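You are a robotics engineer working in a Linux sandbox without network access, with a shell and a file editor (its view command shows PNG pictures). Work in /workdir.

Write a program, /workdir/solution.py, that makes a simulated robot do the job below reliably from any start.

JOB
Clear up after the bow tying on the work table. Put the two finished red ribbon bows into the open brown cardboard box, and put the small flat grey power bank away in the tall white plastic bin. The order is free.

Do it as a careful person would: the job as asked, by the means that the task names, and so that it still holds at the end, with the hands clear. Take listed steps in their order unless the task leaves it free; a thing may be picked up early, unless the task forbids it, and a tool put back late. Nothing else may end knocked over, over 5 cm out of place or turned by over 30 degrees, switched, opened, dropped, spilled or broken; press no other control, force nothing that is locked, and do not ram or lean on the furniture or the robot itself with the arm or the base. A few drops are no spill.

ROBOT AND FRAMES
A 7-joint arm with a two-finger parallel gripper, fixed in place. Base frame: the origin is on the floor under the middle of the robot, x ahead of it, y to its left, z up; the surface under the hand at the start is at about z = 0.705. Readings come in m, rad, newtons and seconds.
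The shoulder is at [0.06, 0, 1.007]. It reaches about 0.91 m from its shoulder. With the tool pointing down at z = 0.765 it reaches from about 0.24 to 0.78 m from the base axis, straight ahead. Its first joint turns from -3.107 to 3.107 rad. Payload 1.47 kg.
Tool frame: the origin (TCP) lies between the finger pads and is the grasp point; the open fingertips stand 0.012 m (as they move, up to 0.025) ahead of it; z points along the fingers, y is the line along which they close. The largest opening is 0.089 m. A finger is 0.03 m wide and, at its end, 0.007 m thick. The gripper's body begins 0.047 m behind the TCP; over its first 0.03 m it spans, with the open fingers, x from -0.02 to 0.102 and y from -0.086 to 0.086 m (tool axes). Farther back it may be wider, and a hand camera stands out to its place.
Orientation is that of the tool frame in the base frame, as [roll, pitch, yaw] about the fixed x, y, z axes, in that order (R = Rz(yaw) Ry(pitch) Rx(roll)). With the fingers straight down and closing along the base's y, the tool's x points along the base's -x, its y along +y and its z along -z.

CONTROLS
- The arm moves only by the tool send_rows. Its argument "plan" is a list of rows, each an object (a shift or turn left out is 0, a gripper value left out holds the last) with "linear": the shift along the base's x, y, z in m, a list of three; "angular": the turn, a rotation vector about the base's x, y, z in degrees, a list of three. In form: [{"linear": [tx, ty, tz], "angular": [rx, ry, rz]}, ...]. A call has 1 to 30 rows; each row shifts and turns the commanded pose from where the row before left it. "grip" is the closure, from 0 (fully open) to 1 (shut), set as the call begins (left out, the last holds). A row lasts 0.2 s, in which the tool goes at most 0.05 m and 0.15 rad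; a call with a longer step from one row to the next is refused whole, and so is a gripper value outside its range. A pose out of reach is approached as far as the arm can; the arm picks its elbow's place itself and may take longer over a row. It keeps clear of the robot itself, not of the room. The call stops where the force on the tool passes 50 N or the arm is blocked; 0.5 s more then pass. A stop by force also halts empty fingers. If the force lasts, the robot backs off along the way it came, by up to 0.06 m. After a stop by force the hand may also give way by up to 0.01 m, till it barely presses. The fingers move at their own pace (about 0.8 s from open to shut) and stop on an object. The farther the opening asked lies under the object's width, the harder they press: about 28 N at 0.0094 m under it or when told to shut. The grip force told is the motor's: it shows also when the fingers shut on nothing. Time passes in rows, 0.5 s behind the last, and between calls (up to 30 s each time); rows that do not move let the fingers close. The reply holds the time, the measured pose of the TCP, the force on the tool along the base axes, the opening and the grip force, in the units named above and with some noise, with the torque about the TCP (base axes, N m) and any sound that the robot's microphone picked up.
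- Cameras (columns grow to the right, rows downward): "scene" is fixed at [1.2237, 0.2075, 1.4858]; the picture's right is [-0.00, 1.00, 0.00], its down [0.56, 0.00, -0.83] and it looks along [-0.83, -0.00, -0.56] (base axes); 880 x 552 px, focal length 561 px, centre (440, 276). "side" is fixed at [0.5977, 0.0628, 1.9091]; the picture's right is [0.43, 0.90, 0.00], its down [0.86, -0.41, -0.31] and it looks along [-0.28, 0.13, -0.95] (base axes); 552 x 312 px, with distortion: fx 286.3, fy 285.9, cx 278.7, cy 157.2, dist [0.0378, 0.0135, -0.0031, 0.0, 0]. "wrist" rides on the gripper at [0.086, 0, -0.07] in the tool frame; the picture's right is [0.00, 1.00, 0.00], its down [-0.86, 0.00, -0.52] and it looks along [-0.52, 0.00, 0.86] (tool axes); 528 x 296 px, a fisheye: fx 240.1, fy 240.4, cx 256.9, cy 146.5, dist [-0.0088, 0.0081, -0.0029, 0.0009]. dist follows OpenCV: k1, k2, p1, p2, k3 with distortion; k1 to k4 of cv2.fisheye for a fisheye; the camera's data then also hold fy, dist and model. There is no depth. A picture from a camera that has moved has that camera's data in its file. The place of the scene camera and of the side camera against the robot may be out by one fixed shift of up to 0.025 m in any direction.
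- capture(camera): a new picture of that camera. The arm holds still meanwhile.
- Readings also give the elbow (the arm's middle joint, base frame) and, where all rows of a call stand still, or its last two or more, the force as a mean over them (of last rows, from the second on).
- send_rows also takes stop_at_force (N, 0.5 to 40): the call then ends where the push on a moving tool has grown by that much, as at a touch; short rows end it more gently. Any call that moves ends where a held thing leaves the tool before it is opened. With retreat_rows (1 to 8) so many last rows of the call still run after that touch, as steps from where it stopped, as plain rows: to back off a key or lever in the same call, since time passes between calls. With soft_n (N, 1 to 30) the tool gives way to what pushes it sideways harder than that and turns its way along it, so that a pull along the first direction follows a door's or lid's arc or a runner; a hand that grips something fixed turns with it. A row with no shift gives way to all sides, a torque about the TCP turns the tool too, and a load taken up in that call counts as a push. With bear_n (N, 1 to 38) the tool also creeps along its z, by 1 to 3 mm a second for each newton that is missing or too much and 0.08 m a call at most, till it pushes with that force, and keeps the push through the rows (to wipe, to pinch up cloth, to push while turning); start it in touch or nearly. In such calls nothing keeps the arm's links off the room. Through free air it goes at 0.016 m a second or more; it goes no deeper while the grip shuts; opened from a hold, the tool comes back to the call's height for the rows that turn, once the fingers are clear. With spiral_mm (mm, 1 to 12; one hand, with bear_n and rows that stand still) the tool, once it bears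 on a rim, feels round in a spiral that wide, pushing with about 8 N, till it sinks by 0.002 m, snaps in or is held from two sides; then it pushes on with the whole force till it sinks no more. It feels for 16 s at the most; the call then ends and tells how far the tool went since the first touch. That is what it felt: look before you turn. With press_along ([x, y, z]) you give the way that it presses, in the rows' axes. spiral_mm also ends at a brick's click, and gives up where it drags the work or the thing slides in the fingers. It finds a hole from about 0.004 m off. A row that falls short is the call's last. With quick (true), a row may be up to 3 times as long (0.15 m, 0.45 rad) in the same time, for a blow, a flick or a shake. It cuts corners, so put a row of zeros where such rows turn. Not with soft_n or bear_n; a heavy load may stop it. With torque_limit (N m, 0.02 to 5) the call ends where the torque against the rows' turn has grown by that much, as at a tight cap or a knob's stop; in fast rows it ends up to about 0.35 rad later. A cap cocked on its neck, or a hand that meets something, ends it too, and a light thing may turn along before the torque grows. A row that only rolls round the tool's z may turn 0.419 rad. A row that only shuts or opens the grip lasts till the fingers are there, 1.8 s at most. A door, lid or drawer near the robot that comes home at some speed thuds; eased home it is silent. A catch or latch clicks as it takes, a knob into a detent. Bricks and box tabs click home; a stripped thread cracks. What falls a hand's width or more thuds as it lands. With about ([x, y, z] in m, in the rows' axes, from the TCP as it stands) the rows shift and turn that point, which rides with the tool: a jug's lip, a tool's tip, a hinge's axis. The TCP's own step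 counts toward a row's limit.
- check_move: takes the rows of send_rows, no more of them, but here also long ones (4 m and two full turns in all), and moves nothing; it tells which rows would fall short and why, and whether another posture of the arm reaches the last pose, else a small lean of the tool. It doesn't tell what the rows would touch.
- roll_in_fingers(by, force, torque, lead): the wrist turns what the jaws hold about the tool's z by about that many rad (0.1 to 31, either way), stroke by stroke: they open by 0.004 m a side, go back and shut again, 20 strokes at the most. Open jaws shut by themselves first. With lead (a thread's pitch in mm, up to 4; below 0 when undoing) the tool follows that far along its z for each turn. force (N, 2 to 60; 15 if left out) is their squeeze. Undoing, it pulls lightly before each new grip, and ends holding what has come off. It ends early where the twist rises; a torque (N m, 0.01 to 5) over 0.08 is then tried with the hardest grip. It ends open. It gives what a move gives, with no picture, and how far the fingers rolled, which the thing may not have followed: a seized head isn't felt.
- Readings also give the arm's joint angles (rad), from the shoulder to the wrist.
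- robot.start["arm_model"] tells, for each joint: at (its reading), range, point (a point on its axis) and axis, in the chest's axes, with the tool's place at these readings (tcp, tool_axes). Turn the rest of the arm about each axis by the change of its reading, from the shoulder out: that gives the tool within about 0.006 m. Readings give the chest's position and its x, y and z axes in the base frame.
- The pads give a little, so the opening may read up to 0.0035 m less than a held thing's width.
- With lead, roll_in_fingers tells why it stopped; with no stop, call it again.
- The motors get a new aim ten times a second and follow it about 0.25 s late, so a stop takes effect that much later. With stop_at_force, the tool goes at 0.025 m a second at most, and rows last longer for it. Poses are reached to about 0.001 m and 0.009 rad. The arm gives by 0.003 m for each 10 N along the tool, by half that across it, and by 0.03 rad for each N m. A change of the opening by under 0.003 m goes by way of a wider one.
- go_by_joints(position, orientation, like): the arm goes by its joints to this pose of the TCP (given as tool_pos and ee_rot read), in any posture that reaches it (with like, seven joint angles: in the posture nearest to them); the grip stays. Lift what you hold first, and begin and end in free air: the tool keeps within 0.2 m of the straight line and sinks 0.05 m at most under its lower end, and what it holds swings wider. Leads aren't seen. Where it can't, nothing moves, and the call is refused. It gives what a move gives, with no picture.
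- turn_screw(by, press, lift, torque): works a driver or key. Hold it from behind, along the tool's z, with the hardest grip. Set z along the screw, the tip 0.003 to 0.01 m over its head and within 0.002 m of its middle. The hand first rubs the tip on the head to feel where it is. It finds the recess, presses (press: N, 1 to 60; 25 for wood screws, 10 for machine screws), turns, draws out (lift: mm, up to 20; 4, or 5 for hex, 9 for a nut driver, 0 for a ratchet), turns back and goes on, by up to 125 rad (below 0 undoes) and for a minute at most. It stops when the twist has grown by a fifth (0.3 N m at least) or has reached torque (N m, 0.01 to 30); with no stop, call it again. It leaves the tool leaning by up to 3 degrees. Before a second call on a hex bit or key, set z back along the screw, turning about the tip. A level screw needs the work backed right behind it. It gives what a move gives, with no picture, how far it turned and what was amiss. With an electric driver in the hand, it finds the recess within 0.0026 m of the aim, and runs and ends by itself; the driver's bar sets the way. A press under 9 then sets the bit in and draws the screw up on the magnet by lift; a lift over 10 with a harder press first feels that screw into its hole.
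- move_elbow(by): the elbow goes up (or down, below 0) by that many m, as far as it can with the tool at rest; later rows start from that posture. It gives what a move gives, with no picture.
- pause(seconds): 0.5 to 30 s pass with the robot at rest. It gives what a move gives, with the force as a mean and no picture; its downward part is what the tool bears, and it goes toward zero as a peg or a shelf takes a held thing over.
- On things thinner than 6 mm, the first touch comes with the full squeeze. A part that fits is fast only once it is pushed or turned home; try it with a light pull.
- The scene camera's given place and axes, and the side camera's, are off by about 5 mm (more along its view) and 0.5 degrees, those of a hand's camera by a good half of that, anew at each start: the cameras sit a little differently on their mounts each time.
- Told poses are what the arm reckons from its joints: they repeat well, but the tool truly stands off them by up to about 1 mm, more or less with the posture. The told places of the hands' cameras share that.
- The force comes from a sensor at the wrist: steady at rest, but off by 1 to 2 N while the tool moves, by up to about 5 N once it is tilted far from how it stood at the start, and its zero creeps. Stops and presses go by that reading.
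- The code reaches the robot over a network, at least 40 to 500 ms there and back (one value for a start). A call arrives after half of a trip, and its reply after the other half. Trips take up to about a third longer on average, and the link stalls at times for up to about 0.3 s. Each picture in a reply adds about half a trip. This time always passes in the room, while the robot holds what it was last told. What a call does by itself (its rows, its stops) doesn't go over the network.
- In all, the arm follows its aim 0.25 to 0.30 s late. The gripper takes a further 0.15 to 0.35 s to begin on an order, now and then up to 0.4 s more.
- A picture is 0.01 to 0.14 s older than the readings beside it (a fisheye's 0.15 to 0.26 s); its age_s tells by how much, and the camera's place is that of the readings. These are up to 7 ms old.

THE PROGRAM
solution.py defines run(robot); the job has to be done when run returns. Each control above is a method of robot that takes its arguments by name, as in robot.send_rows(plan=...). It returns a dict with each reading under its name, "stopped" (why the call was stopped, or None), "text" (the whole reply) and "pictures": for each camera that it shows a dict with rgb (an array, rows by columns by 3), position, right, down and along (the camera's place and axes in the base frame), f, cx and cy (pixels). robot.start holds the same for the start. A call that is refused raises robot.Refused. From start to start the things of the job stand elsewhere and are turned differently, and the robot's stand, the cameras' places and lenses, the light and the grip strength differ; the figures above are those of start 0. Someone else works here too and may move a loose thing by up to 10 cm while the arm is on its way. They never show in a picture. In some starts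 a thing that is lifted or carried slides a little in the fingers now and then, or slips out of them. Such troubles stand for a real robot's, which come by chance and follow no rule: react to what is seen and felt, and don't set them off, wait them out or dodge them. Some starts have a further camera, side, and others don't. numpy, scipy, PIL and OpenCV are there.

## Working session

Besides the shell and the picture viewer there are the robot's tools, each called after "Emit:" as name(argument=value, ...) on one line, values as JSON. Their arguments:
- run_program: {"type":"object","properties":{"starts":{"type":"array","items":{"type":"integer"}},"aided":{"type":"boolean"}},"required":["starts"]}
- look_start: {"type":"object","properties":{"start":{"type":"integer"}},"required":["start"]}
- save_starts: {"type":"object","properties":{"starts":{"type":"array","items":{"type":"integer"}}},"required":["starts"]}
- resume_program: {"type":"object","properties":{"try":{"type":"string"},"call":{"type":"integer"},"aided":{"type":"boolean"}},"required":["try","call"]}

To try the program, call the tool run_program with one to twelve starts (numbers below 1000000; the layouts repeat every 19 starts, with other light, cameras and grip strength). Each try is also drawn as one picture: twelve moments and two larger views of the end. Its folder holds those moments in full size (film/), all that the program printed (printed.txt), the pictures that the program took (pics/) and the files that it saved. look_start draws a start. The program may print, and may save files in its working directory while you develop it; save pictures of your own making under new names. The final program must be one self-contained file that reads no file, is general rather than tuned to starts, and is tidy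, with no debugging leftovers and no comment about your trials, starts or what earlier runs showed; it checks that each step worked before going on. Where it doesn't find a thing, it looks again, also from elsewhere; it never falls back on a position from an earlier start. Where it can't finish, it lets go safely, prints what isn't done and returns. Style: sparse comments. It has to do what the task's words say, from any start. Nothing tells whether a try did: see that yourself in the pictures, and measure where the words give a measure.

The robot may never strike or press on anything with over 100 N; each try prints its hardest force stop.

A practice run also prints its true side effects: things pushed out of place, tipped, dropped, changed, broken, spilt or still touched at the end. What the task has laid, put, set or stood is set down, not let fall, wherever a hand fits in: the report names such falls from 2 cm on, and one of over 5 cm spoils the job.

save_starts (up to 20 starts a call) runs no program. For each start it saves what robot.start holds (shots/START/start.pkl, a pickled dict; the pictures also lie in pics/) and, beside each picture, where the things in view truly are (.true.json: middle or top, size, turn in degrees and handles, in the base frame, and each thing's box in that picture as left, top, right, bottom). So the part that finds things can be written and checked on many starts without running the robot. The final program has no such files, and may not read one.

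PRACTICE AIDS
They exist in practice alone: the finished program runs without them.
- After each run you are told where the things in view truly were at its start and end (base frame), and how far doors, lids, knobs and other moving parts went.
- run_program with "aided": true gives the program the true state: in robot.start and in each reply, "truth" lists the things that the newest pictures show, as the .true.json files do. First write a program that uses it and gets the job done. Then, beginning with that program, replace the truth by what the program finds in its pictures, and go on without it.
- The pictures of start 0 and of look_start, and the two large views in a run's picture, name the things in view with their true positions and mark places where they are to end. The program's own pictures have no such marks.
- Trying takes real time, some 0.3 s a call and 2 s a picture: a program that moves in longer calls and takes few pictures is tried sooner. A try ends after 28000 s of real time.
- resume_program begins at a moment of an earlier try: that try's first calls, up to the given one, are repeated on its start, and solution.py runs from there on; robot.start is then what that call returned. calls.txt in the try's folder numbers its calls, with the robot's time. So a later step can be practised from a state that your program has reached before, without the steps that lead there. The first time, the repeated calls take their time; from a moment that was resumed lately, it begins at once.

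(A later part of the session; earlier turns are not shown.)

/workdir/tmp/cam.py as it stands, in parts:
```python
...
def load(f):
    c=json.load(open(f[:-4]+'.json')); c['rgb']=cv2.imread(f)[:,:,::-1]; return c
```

View /workdir/tmp/b.png

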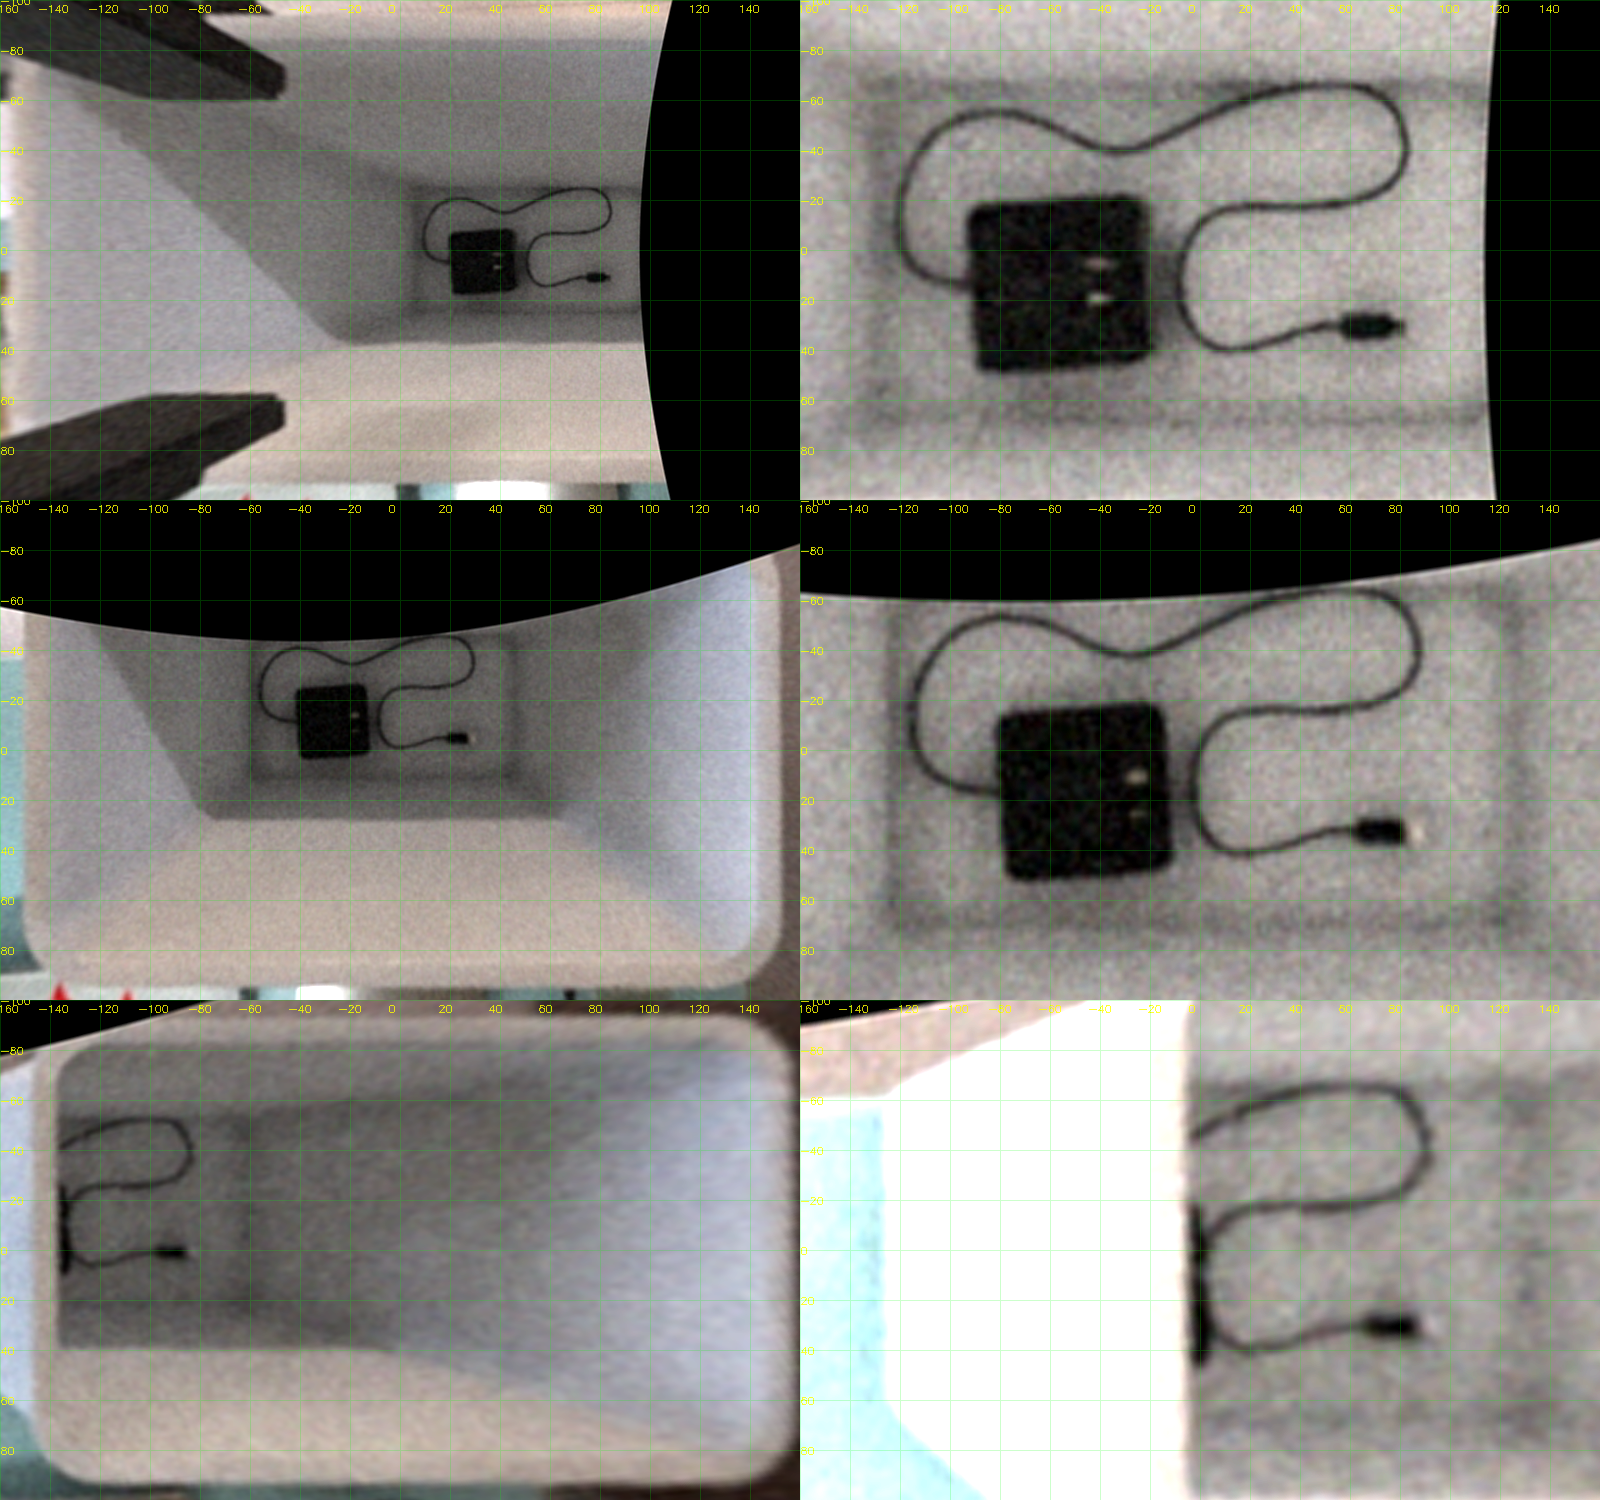

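View /workdir/tmp/a.png

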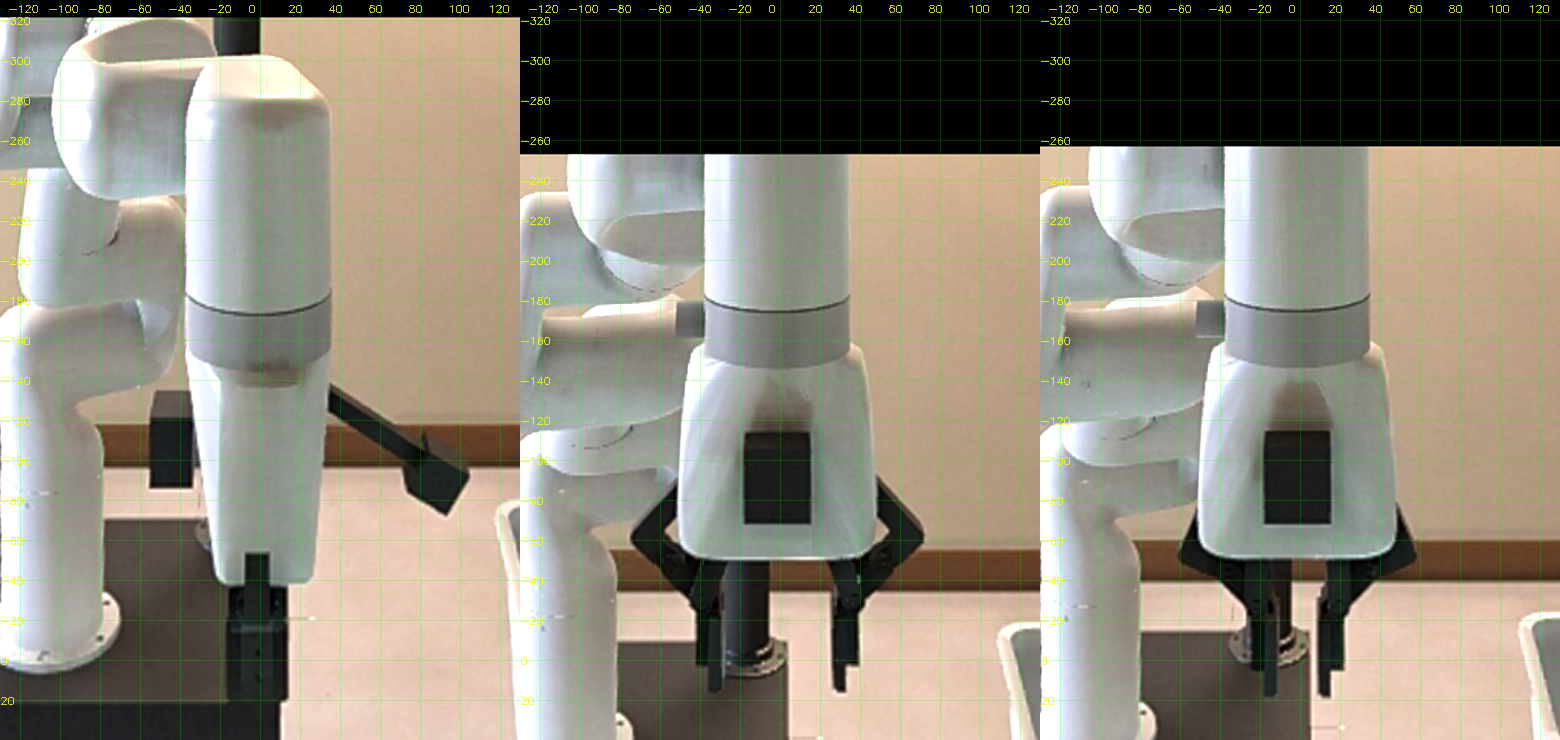

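```bash
cd /workdir; cat > tmp/lib2.py <<'E'
import numpy as np, pickle
from scipy.spatial.transform import Rotation as Rot
LOG=open('log.txt','w')
def log(*a): print(*a,file=LOG,flush=True)
def ori(psi,phi): return Rot.from_euler('ZY',[psi,-phi],degrees=True).as_matrix()@np.diag([1.,-1,-1])
class A:
    def __init__(s,r):
        s.r=r; s.last=r.start; s.log=[]; s.sync(180)
    def sync(s,near):
        R=Rot.from_euler('xyz',s.last['ee_rot']).as_matrix(); s.R=R
        psi=np.degrees(np.arctan2(R[0,1],-R[1,1])); psi=near+(psi-near+180)%360-180
        s.c=np.r_[s.last['tool_pos'],psi,np.degrees(np.arcsin(R[2,0]))]
    def show(s,tag=''):
        l=s.last; R=Rot.from_euler('xyz',l['ee_rot']).as_matrix()
        log(tag,l['clock'],np.round(s.c,3).tolist(),'err',np.round((l['tool_pos']-s.c[:3])*1e3,1),np.round(np.degrees(Rot.from_matrix(R@s.R.T).as_rotvec()),1),'F',l['force'],'w',l['width'],l['grasp_force'],'q',np.round(l['joint angles'],2).tolist(),l['stopped'] or '',[(l[k]) for k in l if k.startswith(('out of','sound'))] or '')
    def go(s,t,step=.04,**k):
        t=np.array(t,float); d=t-s.c
        n=int(max(1,np.ceil(np.linalg.norm(d[:3])/step),np.ceil(np.hypot(d[3],d[4])/7)))
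        rows=[];R=s.R
        for i in range(1,n+1):
            R2=ori(*(s.c+d*i/n)[3:]); rows.append({'linear':(d[:3]/n).tolist(),'angular':np.degrees(Rot.from_matrix(R2@R.T).as_rotvec()).tolist()}); R=R2
        s.last=s.r.send_rows(plan=rows,**k); s.c=t; s.R=R
        s.show()
        if s.last['stopped'] or any(k.startswith('out of') for k in s.last): s.sync(t[3])
    def grip(s,w,n=1):
        s.last=s.r.send_rows(plan=[{}]*n,grip=float(np.clip(1-w/.0887,0,1))); s.show('grip')
    def rest(s):
        s.last=s.r.pause(seconds=.5); s.show('rest')
    def elbow(s):
        s.last=s.r.move_elbow(by=.3); s.show('elbow')
    def cap(s,c,tag=''):
        o=s.r.capture(camera=c); s.log.append((tag,c,o,s.last)); s.T=o['truth']
        return o
    def truth(s,name):
        t=[t for t in s.T if t['name']==name]
        log('   T',[(x['centre'],x.get('yaw'),x.get('tilt'),x.get('foot_top_z')) for x in t]); return t
E
cat tmp/lib2.py > solution.py; cat >> solution.py <<'E'
def run(robot):
    a=A(robot); PB='grey power bank'
    a.cap('wrist'); B=a.truth('white plastic bin')[0]; c=np.array(a.truth(PB)[0]['centre'])
    a.grip(.078)
    a.go([c[0],c[1]-.05,.95,90,20]); a.elbow()
    for i in range(2):
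        g=c+[0,-.025,.0165]
        a.go([*(g+[0,0,.05]),90,45]); a.cap('wrist'); a.cap('scene'); c=np.array(a.truth(PB)[0]['centre'])
    a.go([*g,90,45],stop_at_force=3); a.cap('wrist'); a.truth(PB)
    a.grip(.046); a.cap('wrist'); a.truth(PB)
    h=ori(90,45).T@(c-g)
    a.go([*(g+[0,0,.09]),90,45]); a.cap('wrist'); a.truth(PB)
    a.go([*(g+[0,0,.09]),0,-45]); a.cap('wrist'); a.cap('scene'); a.truth(PB)
    c2=np.array([c[0]+.03,c[1],.761]); g=c2-ori(0,-45)@h
    a.go([*(g+[0,0,.012]),0,-45]); a.go([*(g-[0,0,.006]),0,-45],step=.001,stop_at_force=2.5); a.rest(); a.cap('wrist'); a.cap('scene');a.truth(PB)
    a.grip(.078); a.cap('wrist'); a.truth(PB)
    a.go([*(g+[.05,0,.08]),0,-45]); a.cap('wrist'); c=np.array(a.truth(PB)[0]['centre'])
    g=np.array([c[0],c[1],.817+.003])
    a.go([*(g+[0,0,.07]),90,15]); a.grip(.05); a.cap('wrist'); a.truth(PB)
    a.go([*g,90,15],stop_at_force=3); a.cap('wrist'); a.grip(.009); a.cap('wrist'); a.truth(PB)
    a.go([c[0],c[1],1.12,90,15]); a.cap('wrist'); a.truth(PB)
    y=B['yaw']; u=np.array([np.cos(np.radians(y)),np.sin(np.radians(y)),0]); v=np.array([u[1],-u[0],0]); b=np.array([*B['centre'][:2],0])+.005*v
    a.go([*(b-.06*u+[0,0,1.1]),y,30]); a.elbow(); a.cap('wrist'); a.cap('scene'); a.truth(PB)
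    a.go([*(b+.0*u+[0,0,.98]),y,25],stop_at_force=4); a.cap('wrist')
    a.go([*(b+.04*u+[0,0,.85]),y,15],stop_at_force=4); a.cap('wrist'); a.cap('scene'); a.truth(PB)
    a.go([*(b+.04*u+[0,0,.81]),y,15],step=.002,stop_at_force=2.5); a.rest(); a.cap('wrist'); a.cap('scene'); a.truth(PB)
    a.grip(.03); a.cap('wrist'); a.truth(PB)
    a.go([*(b+.04*u+[0,0,.87]),y,15],step=.01); a.go([*(b+[0,0,.98]),y,25]); a.cap('wrist'); a.truth(PB)
    a.go([*(b-.06*u+[0,0,1.1]),y,30]); a.cap('wrist'); a.truth(PB)
    pickle.dump(a.log,open('log.pkl','wb'))
E
```

```text
(no output)
```

Emit:
run_program(starts=[3], aided=true)

```text
start 3: the program ran to its end; ended at 71 s after 57 calls; force stops 0; side effects: none; picture: runs/008_start3/film.png
truly, at the start (base frame, m): ribbon bow middle [0.586, 0.137, 0.713], turned 96.0 degrees; small packing box middle [0.381, -0.11, 0.745], turned 39.0 degrees; ribbon bow middle [0.599, 0.23, 0.713], turned -94.0 degrees; grey power bank middle [0.3, 0.27, 0.715], turned 90.0 degrees; white plastic bin middle [0.29, 0.663, 0.84], turned 94.0 degrees
truly, at the end (base frame, m): ribbon bow middle [0.586, 0.137, 0.713], turned 96.0 degrees; small packing box middle [0.381, -0.11, 0.745], turned 39.0 degrees; ribbon bow middle [0.599, 0.23, 0.713], turned -94.0 degrees; grey power bank middle [0.404, 0.448, 0.715], turned -151.0 degrees; white plastic bin middle [0.292, 0.705, 0.84], turned 100.0 degrees; black charger middle [0.311, 0.646, 0.732], turned 105.0 degrees; charger lead middle [0.27, 0.691, 0.712]; charger lead's plug middle [0.312, 0.775, 0.715], turned 96.0 degrees; tally counter count key middle [0.542, 0.706, 0.755], slid to -0.0 (shut 0.0, open 0.005); tally counter clear key middle [0.542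, 0.74, 0.755], slid to -0.0 (shut 0.0, open 0.005); kitchen scale tare button middle [0.494, 0.46, 0.724], slid to -0.0 (shut 0.0, open 0.002)
truly, parts that move: kitchen scale tare button slides from 0 (shut) to 2 (open) mm: -0 at the start, -0 to -0 on the way, -0 at the end; tally counter count key slides from 0 (shut) to 5 (open) mm: -0 at the start, -0 to -0 on the way, -0 at the end; tally counter clear key slides from 0 (shut) to 5 (open) mm: -0 at the start, -0 to -0 on the way, -0 at the end
```

```bash
cd /workdir; for d in $(ls -d runs/* | tail -1); do echo $d; cat $d/log.txt | cut -c1-260; done
```

```text
runs/008_start3
   T [([0.29, 0.663, 0.84], 94.0, 0, [0.705, 0.975])]
   T [([0.3, 0.27, 0.715], 90.0, 0, [0.705, 0.725])]
grip 1.3 [0.261, 0.292, 1.255, 180.023, 0.0] err [ 0.4 -0.1  0. ] [0. 0. 0.] F [0.1, -0.1, 0.0] w 0.078 0.1 q [0.96, -0.22, 0.01, 1.42, 0.0, 1.94, -2.17]  
 4.7 [0.3, 0.22, 0.95, 90.0, 20.0] err [-0.2  0.8 -0.4] [ 0.1  0.  -0.1] F [0.1, -0.3, 0.2] w 0.078 0.0 q [0.61, -0.65, -0.02, 2.73, 0.36, 0.89, -1.19]  
elbow 5.6 [0.3, 0.22, 0.95, 90.0, 20.0] err [-0.3  0.7 -0.5] [ 0.1 -0.2  0.1] F [-0.2, -0.5, 0.2] w 0.078 0.0 q [0.61, -0.65, -0.02, 2.73, 0.36, 0.89, -1.19]  ['row 1']
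 7.2 [0.3, 0.245, 0.782, 90.0, 45.0] err [-0.1  0.6 -0.4] [0.1 0.1 0.1] F [-0.2, -0.2, 0.2] w 0.078 0.0 q [1.22, -0.01, -0.7, 2.81, 1.73, 0.66, -2.66]  
   T [([0.3, 0.27, 0.715], 90.0, 0, [0.705, 0.725])]
 8.2 [0.3, 0.245, 0.782, 90.0, 45.0] err [-0.5  0.7 -0.2] [ 0.1  0.1 -0. ] F [-0.3, -0.4, 0.4] w 0.078 0.1 q [1.22, -0.01, -0.7, 2.81, 1.73, 0.66, -2.66]  
   T [([0.3, 0.27, 0.715], 90.0, 0, [0.705, 0.725])]
 11.0 [0.3, 0.245, 0.731, 90.0, 45.0] err [ 0.1  0.4 -1. ] [-0.   0.1 -0. ] F [-0.1, -0.5, 0.2] w 0.078 0.0 q [1.18, 0.28, -0.65, 2.75, 1.92, 0.87, -2.84]  
   T [([0.3, 0.27, 0.715], 90.0, 0, [0.705, 0.725])]
grip 12.3 [0.3, 0.245, 0.731, 90.0, 45.0] err [ 0.2  0.4 -0.5] [-0.  0.  0.] F [0.0, -1.1, 0.8] w 0.056 26.6 q [1.18, 0.28, -0.65, 2.75, 1.92, 0.87, -2.84]  
   T [([0.3, 0.27, 0.715], 90.0, 0, [0.705, 0.725])]
 13.6 [0.3, 0.245, 0.821, 90.0, 45.0] err [-0.8  0.6 -0.6] [-0.1  0.1 -0. ] F [-0.5, -0.3, -1.8] w 0.056 26.3 q [1.22, -0.26, -0.68, 2.86, 1.49, 0.5, -2.42]  
   T [([0.299, 0.27, 0.805], 90.0, 0, [0.795, 0.815])]
 18.1 [0.3, 0.245, 0.821, 0.0, -45.0] err [ 0.3  0.6 -0.3] [0.3 0.  0. ] F [-0.2, -0.7, -2.0] w 0.056 26.6 q [0.25, 0.36, 0.31, 2.12, 0.3, 1.37, 0.41]  
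   T [([0.284, 0.246, 0.796], 93.0, 90, [0.74, 0.852])]
 19.4 [0.346, 0.27, 0.798, 0.0, -45.0] err [-0.4  0.9 -0.8] [0.2 0.  0.2] F [0.0, -0.6, -2.0] w 0.056 26.5 q [0.28, 0.56, 0.3, 1.9, 0.25, 1.39, 0.44]  
 23.0 [0.346, 0.27, 0.78, 0.0, -45.0] err [-0.5  0.9  6. ] [ 0.3 -0.   0.1] F [0.3, -0.2, -0.1] w 0.056 26.5 q [0.28, 0.58, 0.29, 1.9, 0.25, 1.36, 0.44] stopped in row 15: the force on the tool changed by as much as was asked; the commanded pose now lies on th
rest 24.1 [0.346, 0.271, 0.786, 0.134, -44.977] err [0. 0. 0.] [-0. -0.  0.] F [0.3, -0.4, 0.2] w 0.056 26.5 q [0.28, 0.58, 0.29, 1.9, 0.25, 1.36, 0.44]  
   T [([0.33, 0.271, 0.761], 88.0, 90, [0.705, 0.817])]
grip 25.7 [0.346, 0.271, 0.786, 0.134, -44.977] err [0. 0. 0.] [-0. -0.  0.] F [0.0, -0.7, 0.0] w 0.0784 0.0 q [0.28, 0.58, 0.29, 1.9, 0.25, 1.36, 0.44]  
   T [([0.33, 0.271, 0.761], -96.0, 90, [0.705, 0.817])]
 27.0 [0.396, 0.27, 0.866, 0.0, -45.0] err [ 0.2 -0.5  0.4] [-0.1 -0.2 -0. ] F [-0.1, -0.9, -0.1] w 0.0784 0.0 q [0.26, 0.56, 0.28, 1.66, 0.22, 1.63, 0.48]  
   T [([0.33, 0.271, 0.761], -96.0, 90, [0.705, 0.817])]
 30.9 [0.33, 0.271, 0.89, 90.0, 15.0] err [-0.6  0.7  0.6] [ 0.  -0.2 -0.3] F [-0.1, -0.3, 0.2] w 0.0784 0.0 q [0.49, -0.3, 0.22, 2.63, 0.43, 0.67, -1.17]  
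grip 32.3 [0.33, 0.271, 0.89, 90.0, 15.0] err [-0.5  0.7  0.5] [ 0.  -0.2 -0.3] F [0.1, -0.3, 0.2] w 0.0504 0.0 q [0.49, -0.3, 0.23, 2.63, 0.43, 0.67, -1.17]  
   T [([0.33, 0.271, 0.761], -96.0, 90, [0.705, 0.817])]
 35.8 [0.33, 0.271, 0.82, 90.0, 15.0] err [-1.1 -0.6 -0.5] [ 0.  -0.2 -0.3] F [0.2, -0.1, 0.6] w 0.0504 0.0 q [0.53, -0.1, 0.23, 2.69, 0.54, 0.42, -1.28]  
grip 37.5 [0.33, 0.271, 0.82, 90.0, 15.0] err [-0.7 -0.5 -0.3] [ 0.1 -0.2 -0.3] F [0.4, -0.3, 0.1] w 0.02 27.2 q [0.53, -0.1, 0.23, 2.69, 0.54, 0.42, -1.28]  
   T [([0.329, 0.271, 0.761], -20.0, 90, [0.705, 0.817])]
 40.0 [0.33, 0.271, 1.12, 90.0, 15.0] err [-0.6  0.7 -0.3] [-0.1  0.1 -0.3] F [0.2, -0.4, -1.7] w 0.02 27.1 q [0.46, -0.46, 0.16, 2.09, 0.29, 1.36, -1.0]  
   T [([0.33, 0.272, 1.061], -132.0, 90, [1.005, 1.117])]
 42.5 [0.299, 0.603, 1.1, 94.0, 30.0] err [  0.3 -44.8  -1.6] [-3.1  0.6 -0.2] F [-1.5, 0.3, -3.3] w 0.0097 0.0 q [0.64, 0.15, 0.49, 1.66, 0.21, 0.96, -0.61] stopped in row 9: the held thing left the tool; the commanded pose is now the measured one 
elbow 43.3 [0.3, 0.559, 1.098, 93.798, 26.986] err [ 3.2 -1.7  4.2] [ 0.3 -0.4 -0.4] F [0.3, -0.5, 0.1] w 0.0097 0.0 q [0.63, 0.14, 0.49, 1.66, 0.21, 0.95, -0.62]  ['row 1']
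   T [([0.404, 0.448, 0.715], -151.0, 180, [0.705, 0.725])]
 50.5 [0.295, 0.663, 0.98, 94.0, 25.0] err [ 2.9 -1.4  4.3] [ 0.7 -0.6 -0.5] F [0.0, -0.3, 0.6] w 0.0097 0.1 q [0.85, 0.55, 0.44, 1.45, -0.06, 0.77, -0.42]  
 56.6 [0.292, 0.703, 0.85, 94.0, 15.0] err [ 3.  -1.6  3.9] [ 0.5 -0.6 -0.5] F [0.0, -0.3, 0.0] w 0.0097 0.1 q [1.03, 0.92, 0.32, 1.11, -0.19, 0.89, -0.33]  
   T [([0.404, 0.448, 0.715], -151.0, 180, [0.705, 0.725])]
 61.5 [0.292, 0.703, 0.81, 94.0, 15.0] err [ 2.8 -1.4  4.2] [ 0.5 -0.6 -0.5] F [-0.1, -0.2, 0.2] w 0.0097 0.2 q [1.04, 0.97, 0.31, 1.14, -0.21, 0.81, -0.33]  
rest 62.5 [0.292, 0.703, 0.81, 94.0, 15.0] err [ 2.7 -1.4  4.4] [ 0.5 -0.6 -0.5] F [-0.2, -0.3, 0.2] w 0.0097 0.1 q [1.04, 0.97, 0.31, 1.14, -0.21, 0.81, -0.33]  
   T [([0.404, 0.448, 0.715], -151.0, 180, [0.705, 0.725])]
grip 64.2 [0.292, 0.703, 0.81, 94.0, 15.0] err [ 2.7 -1.4  4.4] [ 0.5 -0.6 -0.5] F [-0.2, -0.3, 0.2] w 0.0295 0.2 q [1.04, 0.97, 0.31, 1.14, -0.21, 0.81, -0.33]  
   T [([0.404, 0.448, 0.715], -151.0, 180, [0.705, 0.725])]
 66.2 [0.292, 0.703, 0.87, 94.0, 15.0] err [ 3.  -1.2  4.5] [ 0.5 -0.6 -0.5] F [0.4, -0.1, 0.3] w 0.0295 0.1 q [1.03, 0.9, 0.33, 1.08, -0.19, 0.93, -0.33]  
 68.2 [0.295, 0.663, 0.98, 94.0, 25.0] err [ 3.2 -1.2  3.7] [ 0.5 -0.4 -0.7] F [0.3, -0.3, 0.3] w 0.0295 0.1 q [0.85, 0.55, 0.44, 1.44, -0.07, 0.78, -0.41]  
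   T [([0.404, 0.448, 0.715], -151.0, 180, [0.705, 0.725])]
 70.4 [0.299, 0.603, 1.1, 94.0, 30.0] err [ 2.5 -1.6  4.4] [ 0.5 -0.4 -0.6] F [0.0, -0.3, 0.1] w 0.0295 0.0 q [0.67, 0.26, 0.53, 1.55, 0.13, 0.89, -0.54]  
   T [([0.404, 0.448, 0.715], -151.0, 180, [0.705, 0.725])]
```

```bash
cd /workdir; python3 -c "
import pickle,cv2,numpy as np
L=pickle.load(open('runs/008_start3/log.pkl','rb'))
for tag,c,o,l in L: print(l['clock'],[(t['centre'],t['yaw']) for t in o['truth'] if 'bin' in t['name']],end=' ')
print([l['text'] for _,_,_,l in L if l['clock']==43.3][0])
w=[o['pictures']['wrist']['rgb'] for t,c,o,l in L if c=='wrist']
w=[w[i] for i in (2,3,4,5,6,7,8,9,10,11,13,14,15,16,17)]
cv2.imwrite('tmp/b.png',np.vstack([np.hstack(w[k:k+3]) for k in range(0,15,3)])[:,:,::-1])
"
```

```text
0.0 [([0.29, 0.663, 0.84], 94.0)] 7.2 [([0.29, 0.663, 0.84], 94.0)] 7.2 [([0.29, 0.663, 0.84], 94.0)] 8.2 [([0.29, 0.663, 0.84], 94.0)] 8.2 [([0.29, 0.663, 0.84], 94.0)] 11.0 [([0.29, 0.663, 0.84], 94.0)] 12.3 [([0.29, 0.663, 0.84], 94.0)] 13.6 [([0.29, 0.663, 0.84], 94.0)] 18.1 [([0.29, 0.663, 0.84], 94.0)] 18.1 [([0.29, 0.663, 0.84], 94.0)] 24.1 [([0.29, 0.663, 0.84], 94.0)] 24.1 [([0.29, 0.663, 0.84], 94.0)] 25.7 [([0.29, 0.663, 0.84], 94.0)] 27.0 [([0.29, 0.663, 0.84], 94.0)] 32.3 [([0.29, 0.663, 0.84], 94.0)] 35.8 [([0.29, 0.663, 0.84], 94.0)] 37.5 [([0.29, 0.663, 0.84], 94.0)] 40.0 [([0.29, 0.663, 0.84], 94.0)] 43.3 [([0.292, 0.705, 0.84], 100.0)] 43.3 [([0.292, 0.705, 0.84], 100.0)] 50.5 [([0.292, 0.705, 0.84], 100.0)] 56.6 [([0.292, 0.705, 0.84], 100.0)] 56.6 [([0.292, 0.705, 0.84], 100.0)] 62.5 [([0.292, 0.705, 0.84], 100.0)] 62.5 [([0.292, 0.705, 0.84], 100.0)] 64.2 [([0.292, 0.705, 0.84], 100.0)] 68.2 [([0.292, 0.705, 0.84], 100.0)] 70.4 [([0.292, 0.705, 0.84], 100.0)] clock: 43.3
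tool_pos: [0.3027, 0.557, 1.1026]
ee_rot: [-3.134, -0.476, 1.627]
force: [0.3, -0.5, 0.1]
moment: [0.06, 0.05, 0.0]
width: 0.0097
grasp_force: 0.0
joint angles: [0.634, 0.14, 0.487, 1.662, 0.213, 0.953, -0.616]
elbow: [0.115, 0.0709, 1.2909]
out of reach, approached as far as the arm can: row 1
chest position: [0.0, -0.0, 1.007]
chest axes: [[1.0, 0.0, 0.0], [0.0, 1.0, 0.0], [0.0, 0.0, 1.0]]
```

View /workdir/tmp/b.png

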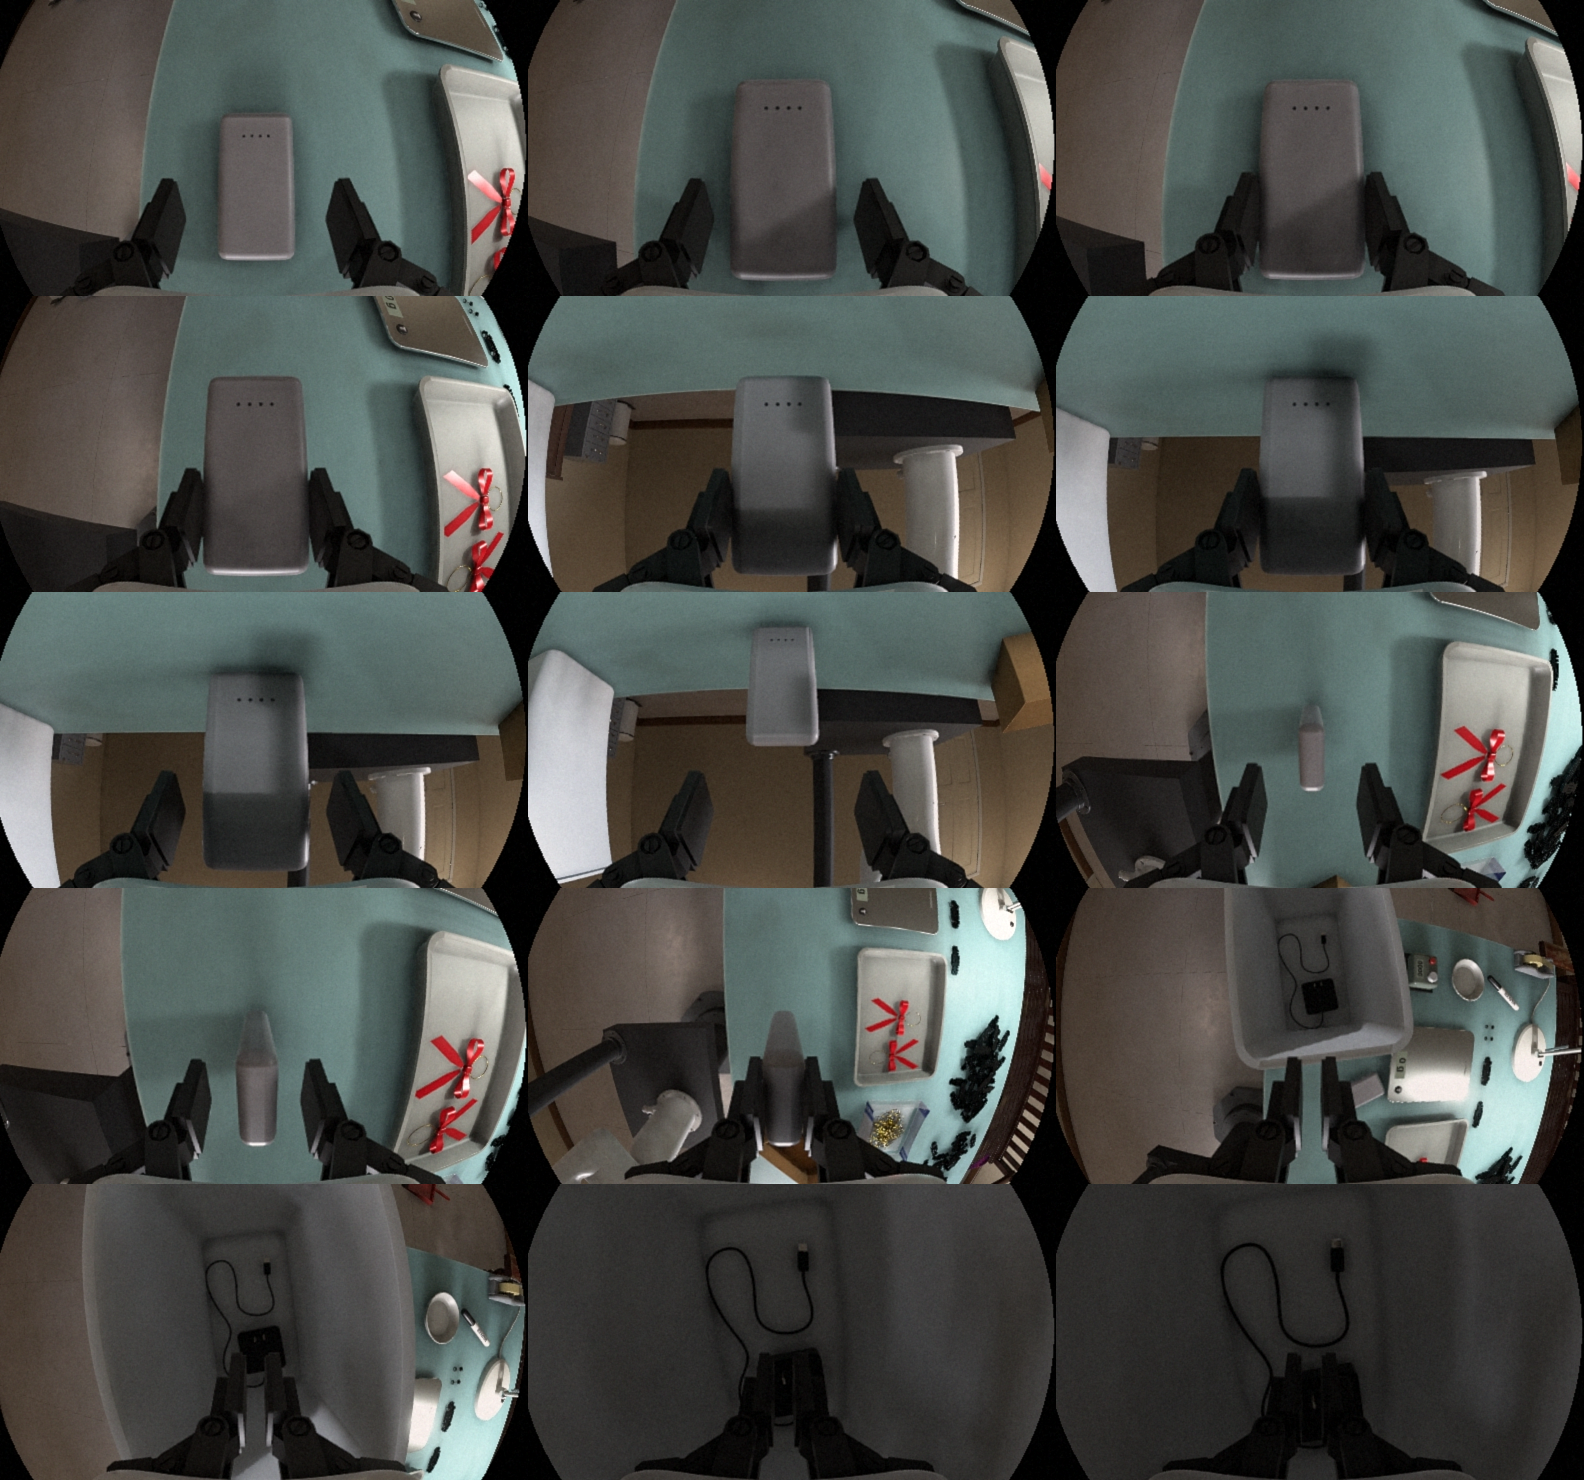

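View /workdir/runs/008_start3/film.png

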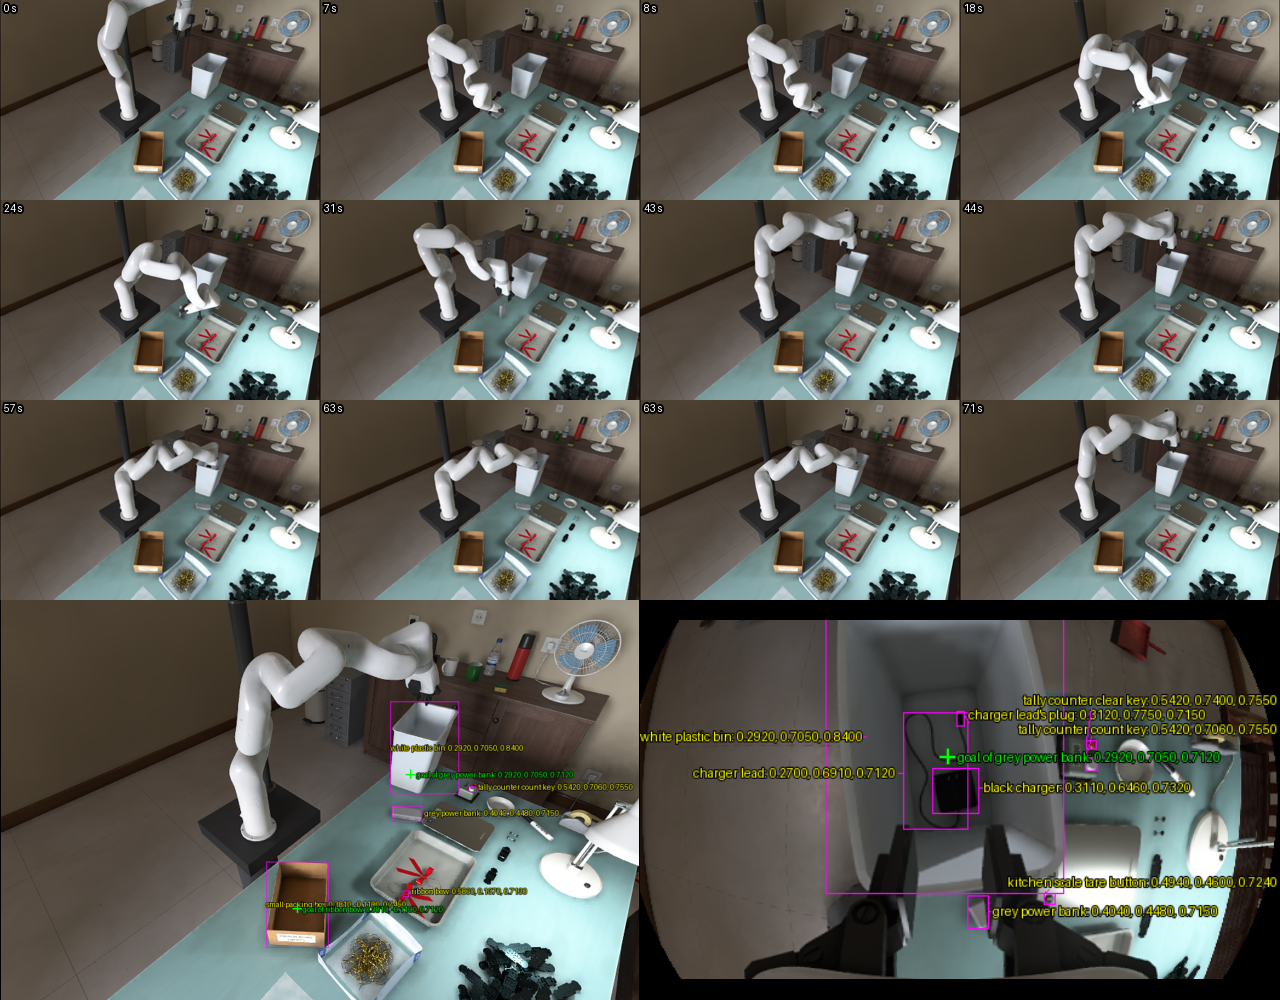

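```bash
cd /workdir; grep -n " 4[0-3]\." runs/008_start3/calls.txt; cat tmp/lib2.py > solution.py; cat >> solution.py <<'E'
def run(robot):
    a=A(robot); PB='grey power bank'; a.sync(90)
    y=94; u=np.array([np.cos(np.radians(y)),np.sin(np.radians(y)),0]); v=np.array([u[1],-u[0],0]); b=np.array([.29,.663,0])+.005*v
    c0=a.c.copy(); c1=np.array([*(b-.06*u+[0,0,1.125]),y,30])
    for f in (.25,.5,.65,.8,1):
        a.go(c0+f*(c1-c0),step=.03); a.cap('wrist'); a.truth(PB); a.truth('white plastic bin')
        if a.last['grasp_force']<5: return
    a.go([*(b+.0*u+[0,0,.98]),y,25],stop_at_force=4); a.cap('wrist')
    a.go([*(b+.04*u+[0,0,.85]),y,15],stop_at_force=4); a.cap('wrist'); a.cap('scene'); a.truth(PB)
    a.go([*(b+.04*u+[0,0,.81]),y,15],step=.002,stop_at_force=2.5); a.rest(); a.cap('wrist'); a.cap('scene'); a.truth(PB)
    a.grip(.03); a.cap('wrist'); a.truth(PB)
    a.go([*(b+.04*u+[0,0,.87]),y,15],step=.01); a.go([*(b+[0,0,.98]),y,25]); a.cap('wrist'); a.truth(PB)
    a.go([*(b-.06*u+[0,0,1.1]),y,30]); a.cap('wrist'); a.truth(PB)
    pickle.dump(a.log,open('log.pkl','wb'))
E
```

```text
36:36 40.0 s send_rows
37:37 40.0 s capture
38:38 42.5 s send_rows
39:39 43.3 s move_elbow
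40:40 43.4 s capture
41:41 43.5 s capture
```

Emit:
resume_program(try="008_start3", call=37, aided=true)

```text
start 3: the program ran to its end; ended at 43 s after 4 calls; force stops 0; side effects: none; picture: runs/009_start3/film.png
truly, at the start (base frame, m): ribbon bow middle [0.586, 0.137, 0.713], turned 96.0 degrees; small packing box middle [0.381, -0.11, 0.745], turned 39.0 degrees; ribbon bow middle [0.599, 0.23, 0.713], turned -94.0 degrees; grey power bank middle [0.3, 0.27, 0.715], turned 90.0 degrees; white plastic bin middle [0.29, 0.663, 0.84], turned 94.0 degrees
truly, at the end (base frame, m): ribbon bow middle [0.586, 0.137, 0.713], turned 96.0 degrees; small packing box middle [0.381, -0.11, 0.745], turned 39.0 degrees; ribbon bow middle [0.599, 0.23, 0.713], turned -94.0 degrees; grey power bank middle [0.338, 0.433, 0.733], turned -57.0 degrees; white plastic bin middle [0.284, 0.698, 0.84], turned 92.0 degrees; kitchen scale tare button middle [0.494, 0.46, 0.724], slid to -0.0 (shut 0.0, open 0.002); black charger middle [0.301, 0.638, 0.732], turned 96.0 degrees
truly, parts that move: kitchen scale tare button slides from 0 (shut) to 2 (open) mm: -0 at the start, -0 to -0 on the way, -0 at the end
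```

```bash
cd /workdir; for d in $(ls -d runs/* | tail -1); do echo $d; cat $d/log.txt | cut -c1-260; done
```

```text
runs/009_start3
 41.3 [0.322, 0.355, 1.121, 90.811, 18.673] err [0.2 0.5 0.3] [-0.  -0.2 -0. ] F [-0.1, -0.1, -1.4] w 0.02 26.8 q [0.51, -0.33, 0.26, 2.0, 0.34, 1.25, -0.9]  
   T [([0.322, 0.359, 1.062], 90.0, 90, [1.005, 1.12])]
   T [([0.29, 0.663, 0.84], 94.0, 0, [0.705, 0.975])]
 42.7 [0.314, 0.438, 1.122, 91.874, 22.448] err [-0.2  0.6 -0.3] [ 0.1 -0.2 -0.1] F [0.1, -0.6, 0.0] w 0.0097 0.0 q [0.55, -0.17, 0.36, 1.88, 0.34, 1.13, -0.79]  
   T [([0.338, 0.433, 0.733], -57.0, 90, [0.705, 0.761])]
   T [([0.284, 0.698, 0.84], 92.0, 0, [0.705, 0.975])]
```

Emit:
save_starts(starts=[20,21,22,23,24,25,26,27,28,29,30,31,32,33,34,35,36,37,38,39])

```text
shots/20: start.pkl, pics/000_scene.true.json, pics/000_wrist.true.json, pics/000_side.true.json
shots/21: start.pkl, pics/000_scene.true.json, pics/000_wrist.true.json, pics/000_side.true.json
shots/22: start.pkl, pics/000_scene.true.json, pics/000_wrist.true.json, pics/000_side.true.json
shots/23: start.pkl, pics/000_scene.true.json, pics/000_wrist.true.json, pics/000_side.true.json
shots/24: start.pkl, pics/000_scene.true.json, pics/000_wrist.true.json, pics/000_side.true.json
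shots/25: start.pkl, pics/000_scene.true.json, pics/000_wrist.true.json, pics/000_side.true.json
shots/26: start.pkl, pics/000_scene.true.json, pics/000_wrist.true.json, pics/000_side.true.json
shots/27: start.pkl, pics/000_scene.true.json, pics/000_wrist.true.json, pics/000_side.true.json
shots/28: start.pkl, pics/000_scene.true.json, pics/000_wrist.true.json, pics/000_side.true.json
shots/29: start.pkl, pics/000_scene.true.json, pics/000_wrist.true.json, pics/000_side.true.json
shots/30: start.pkl, pics/000_scene.true.json, pics/000_wrist.true.json, pics/000_side.true.json
shots/31: start.pkl, pics/000_scene.true.json, pics/000_wrist.true.json, pics/000_side.true.json
shots/32: start.pkl, pics/000_scene.true.json, pics/000_wrist.true.json, pics/000_side.true.json
shots/33: start.pkl, pics/000_scene.true.json, pics/000_wrist.true.json, pics/000_side.true.json
shots/34: start.pkl, pics/000_scene.true.json, pics/000_wrist.true.json, pics/000_side.true.json
shots/35: start.pkl, pics/000_scene.true.json, pics/000_wrist.true.json, pics/000_side.true.json
shots/36: start.pkl, pics/000_scene.true.json, pics/000_wrist.true.json, pics/000_side.true.json
shots/37: start.pkl, pics/000_scene.true.json, pics/000_wrist.true.json, pics/000_side.true.json
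shots/38: start.pkl, pics/000_scene.true.json, pics/000_wrist.true.json, pics/000_side.true.json
shots/39: start.pkl, pics/000_scene.true.json, pics/000_wrist.true.json, pics/000_side.true.json
```

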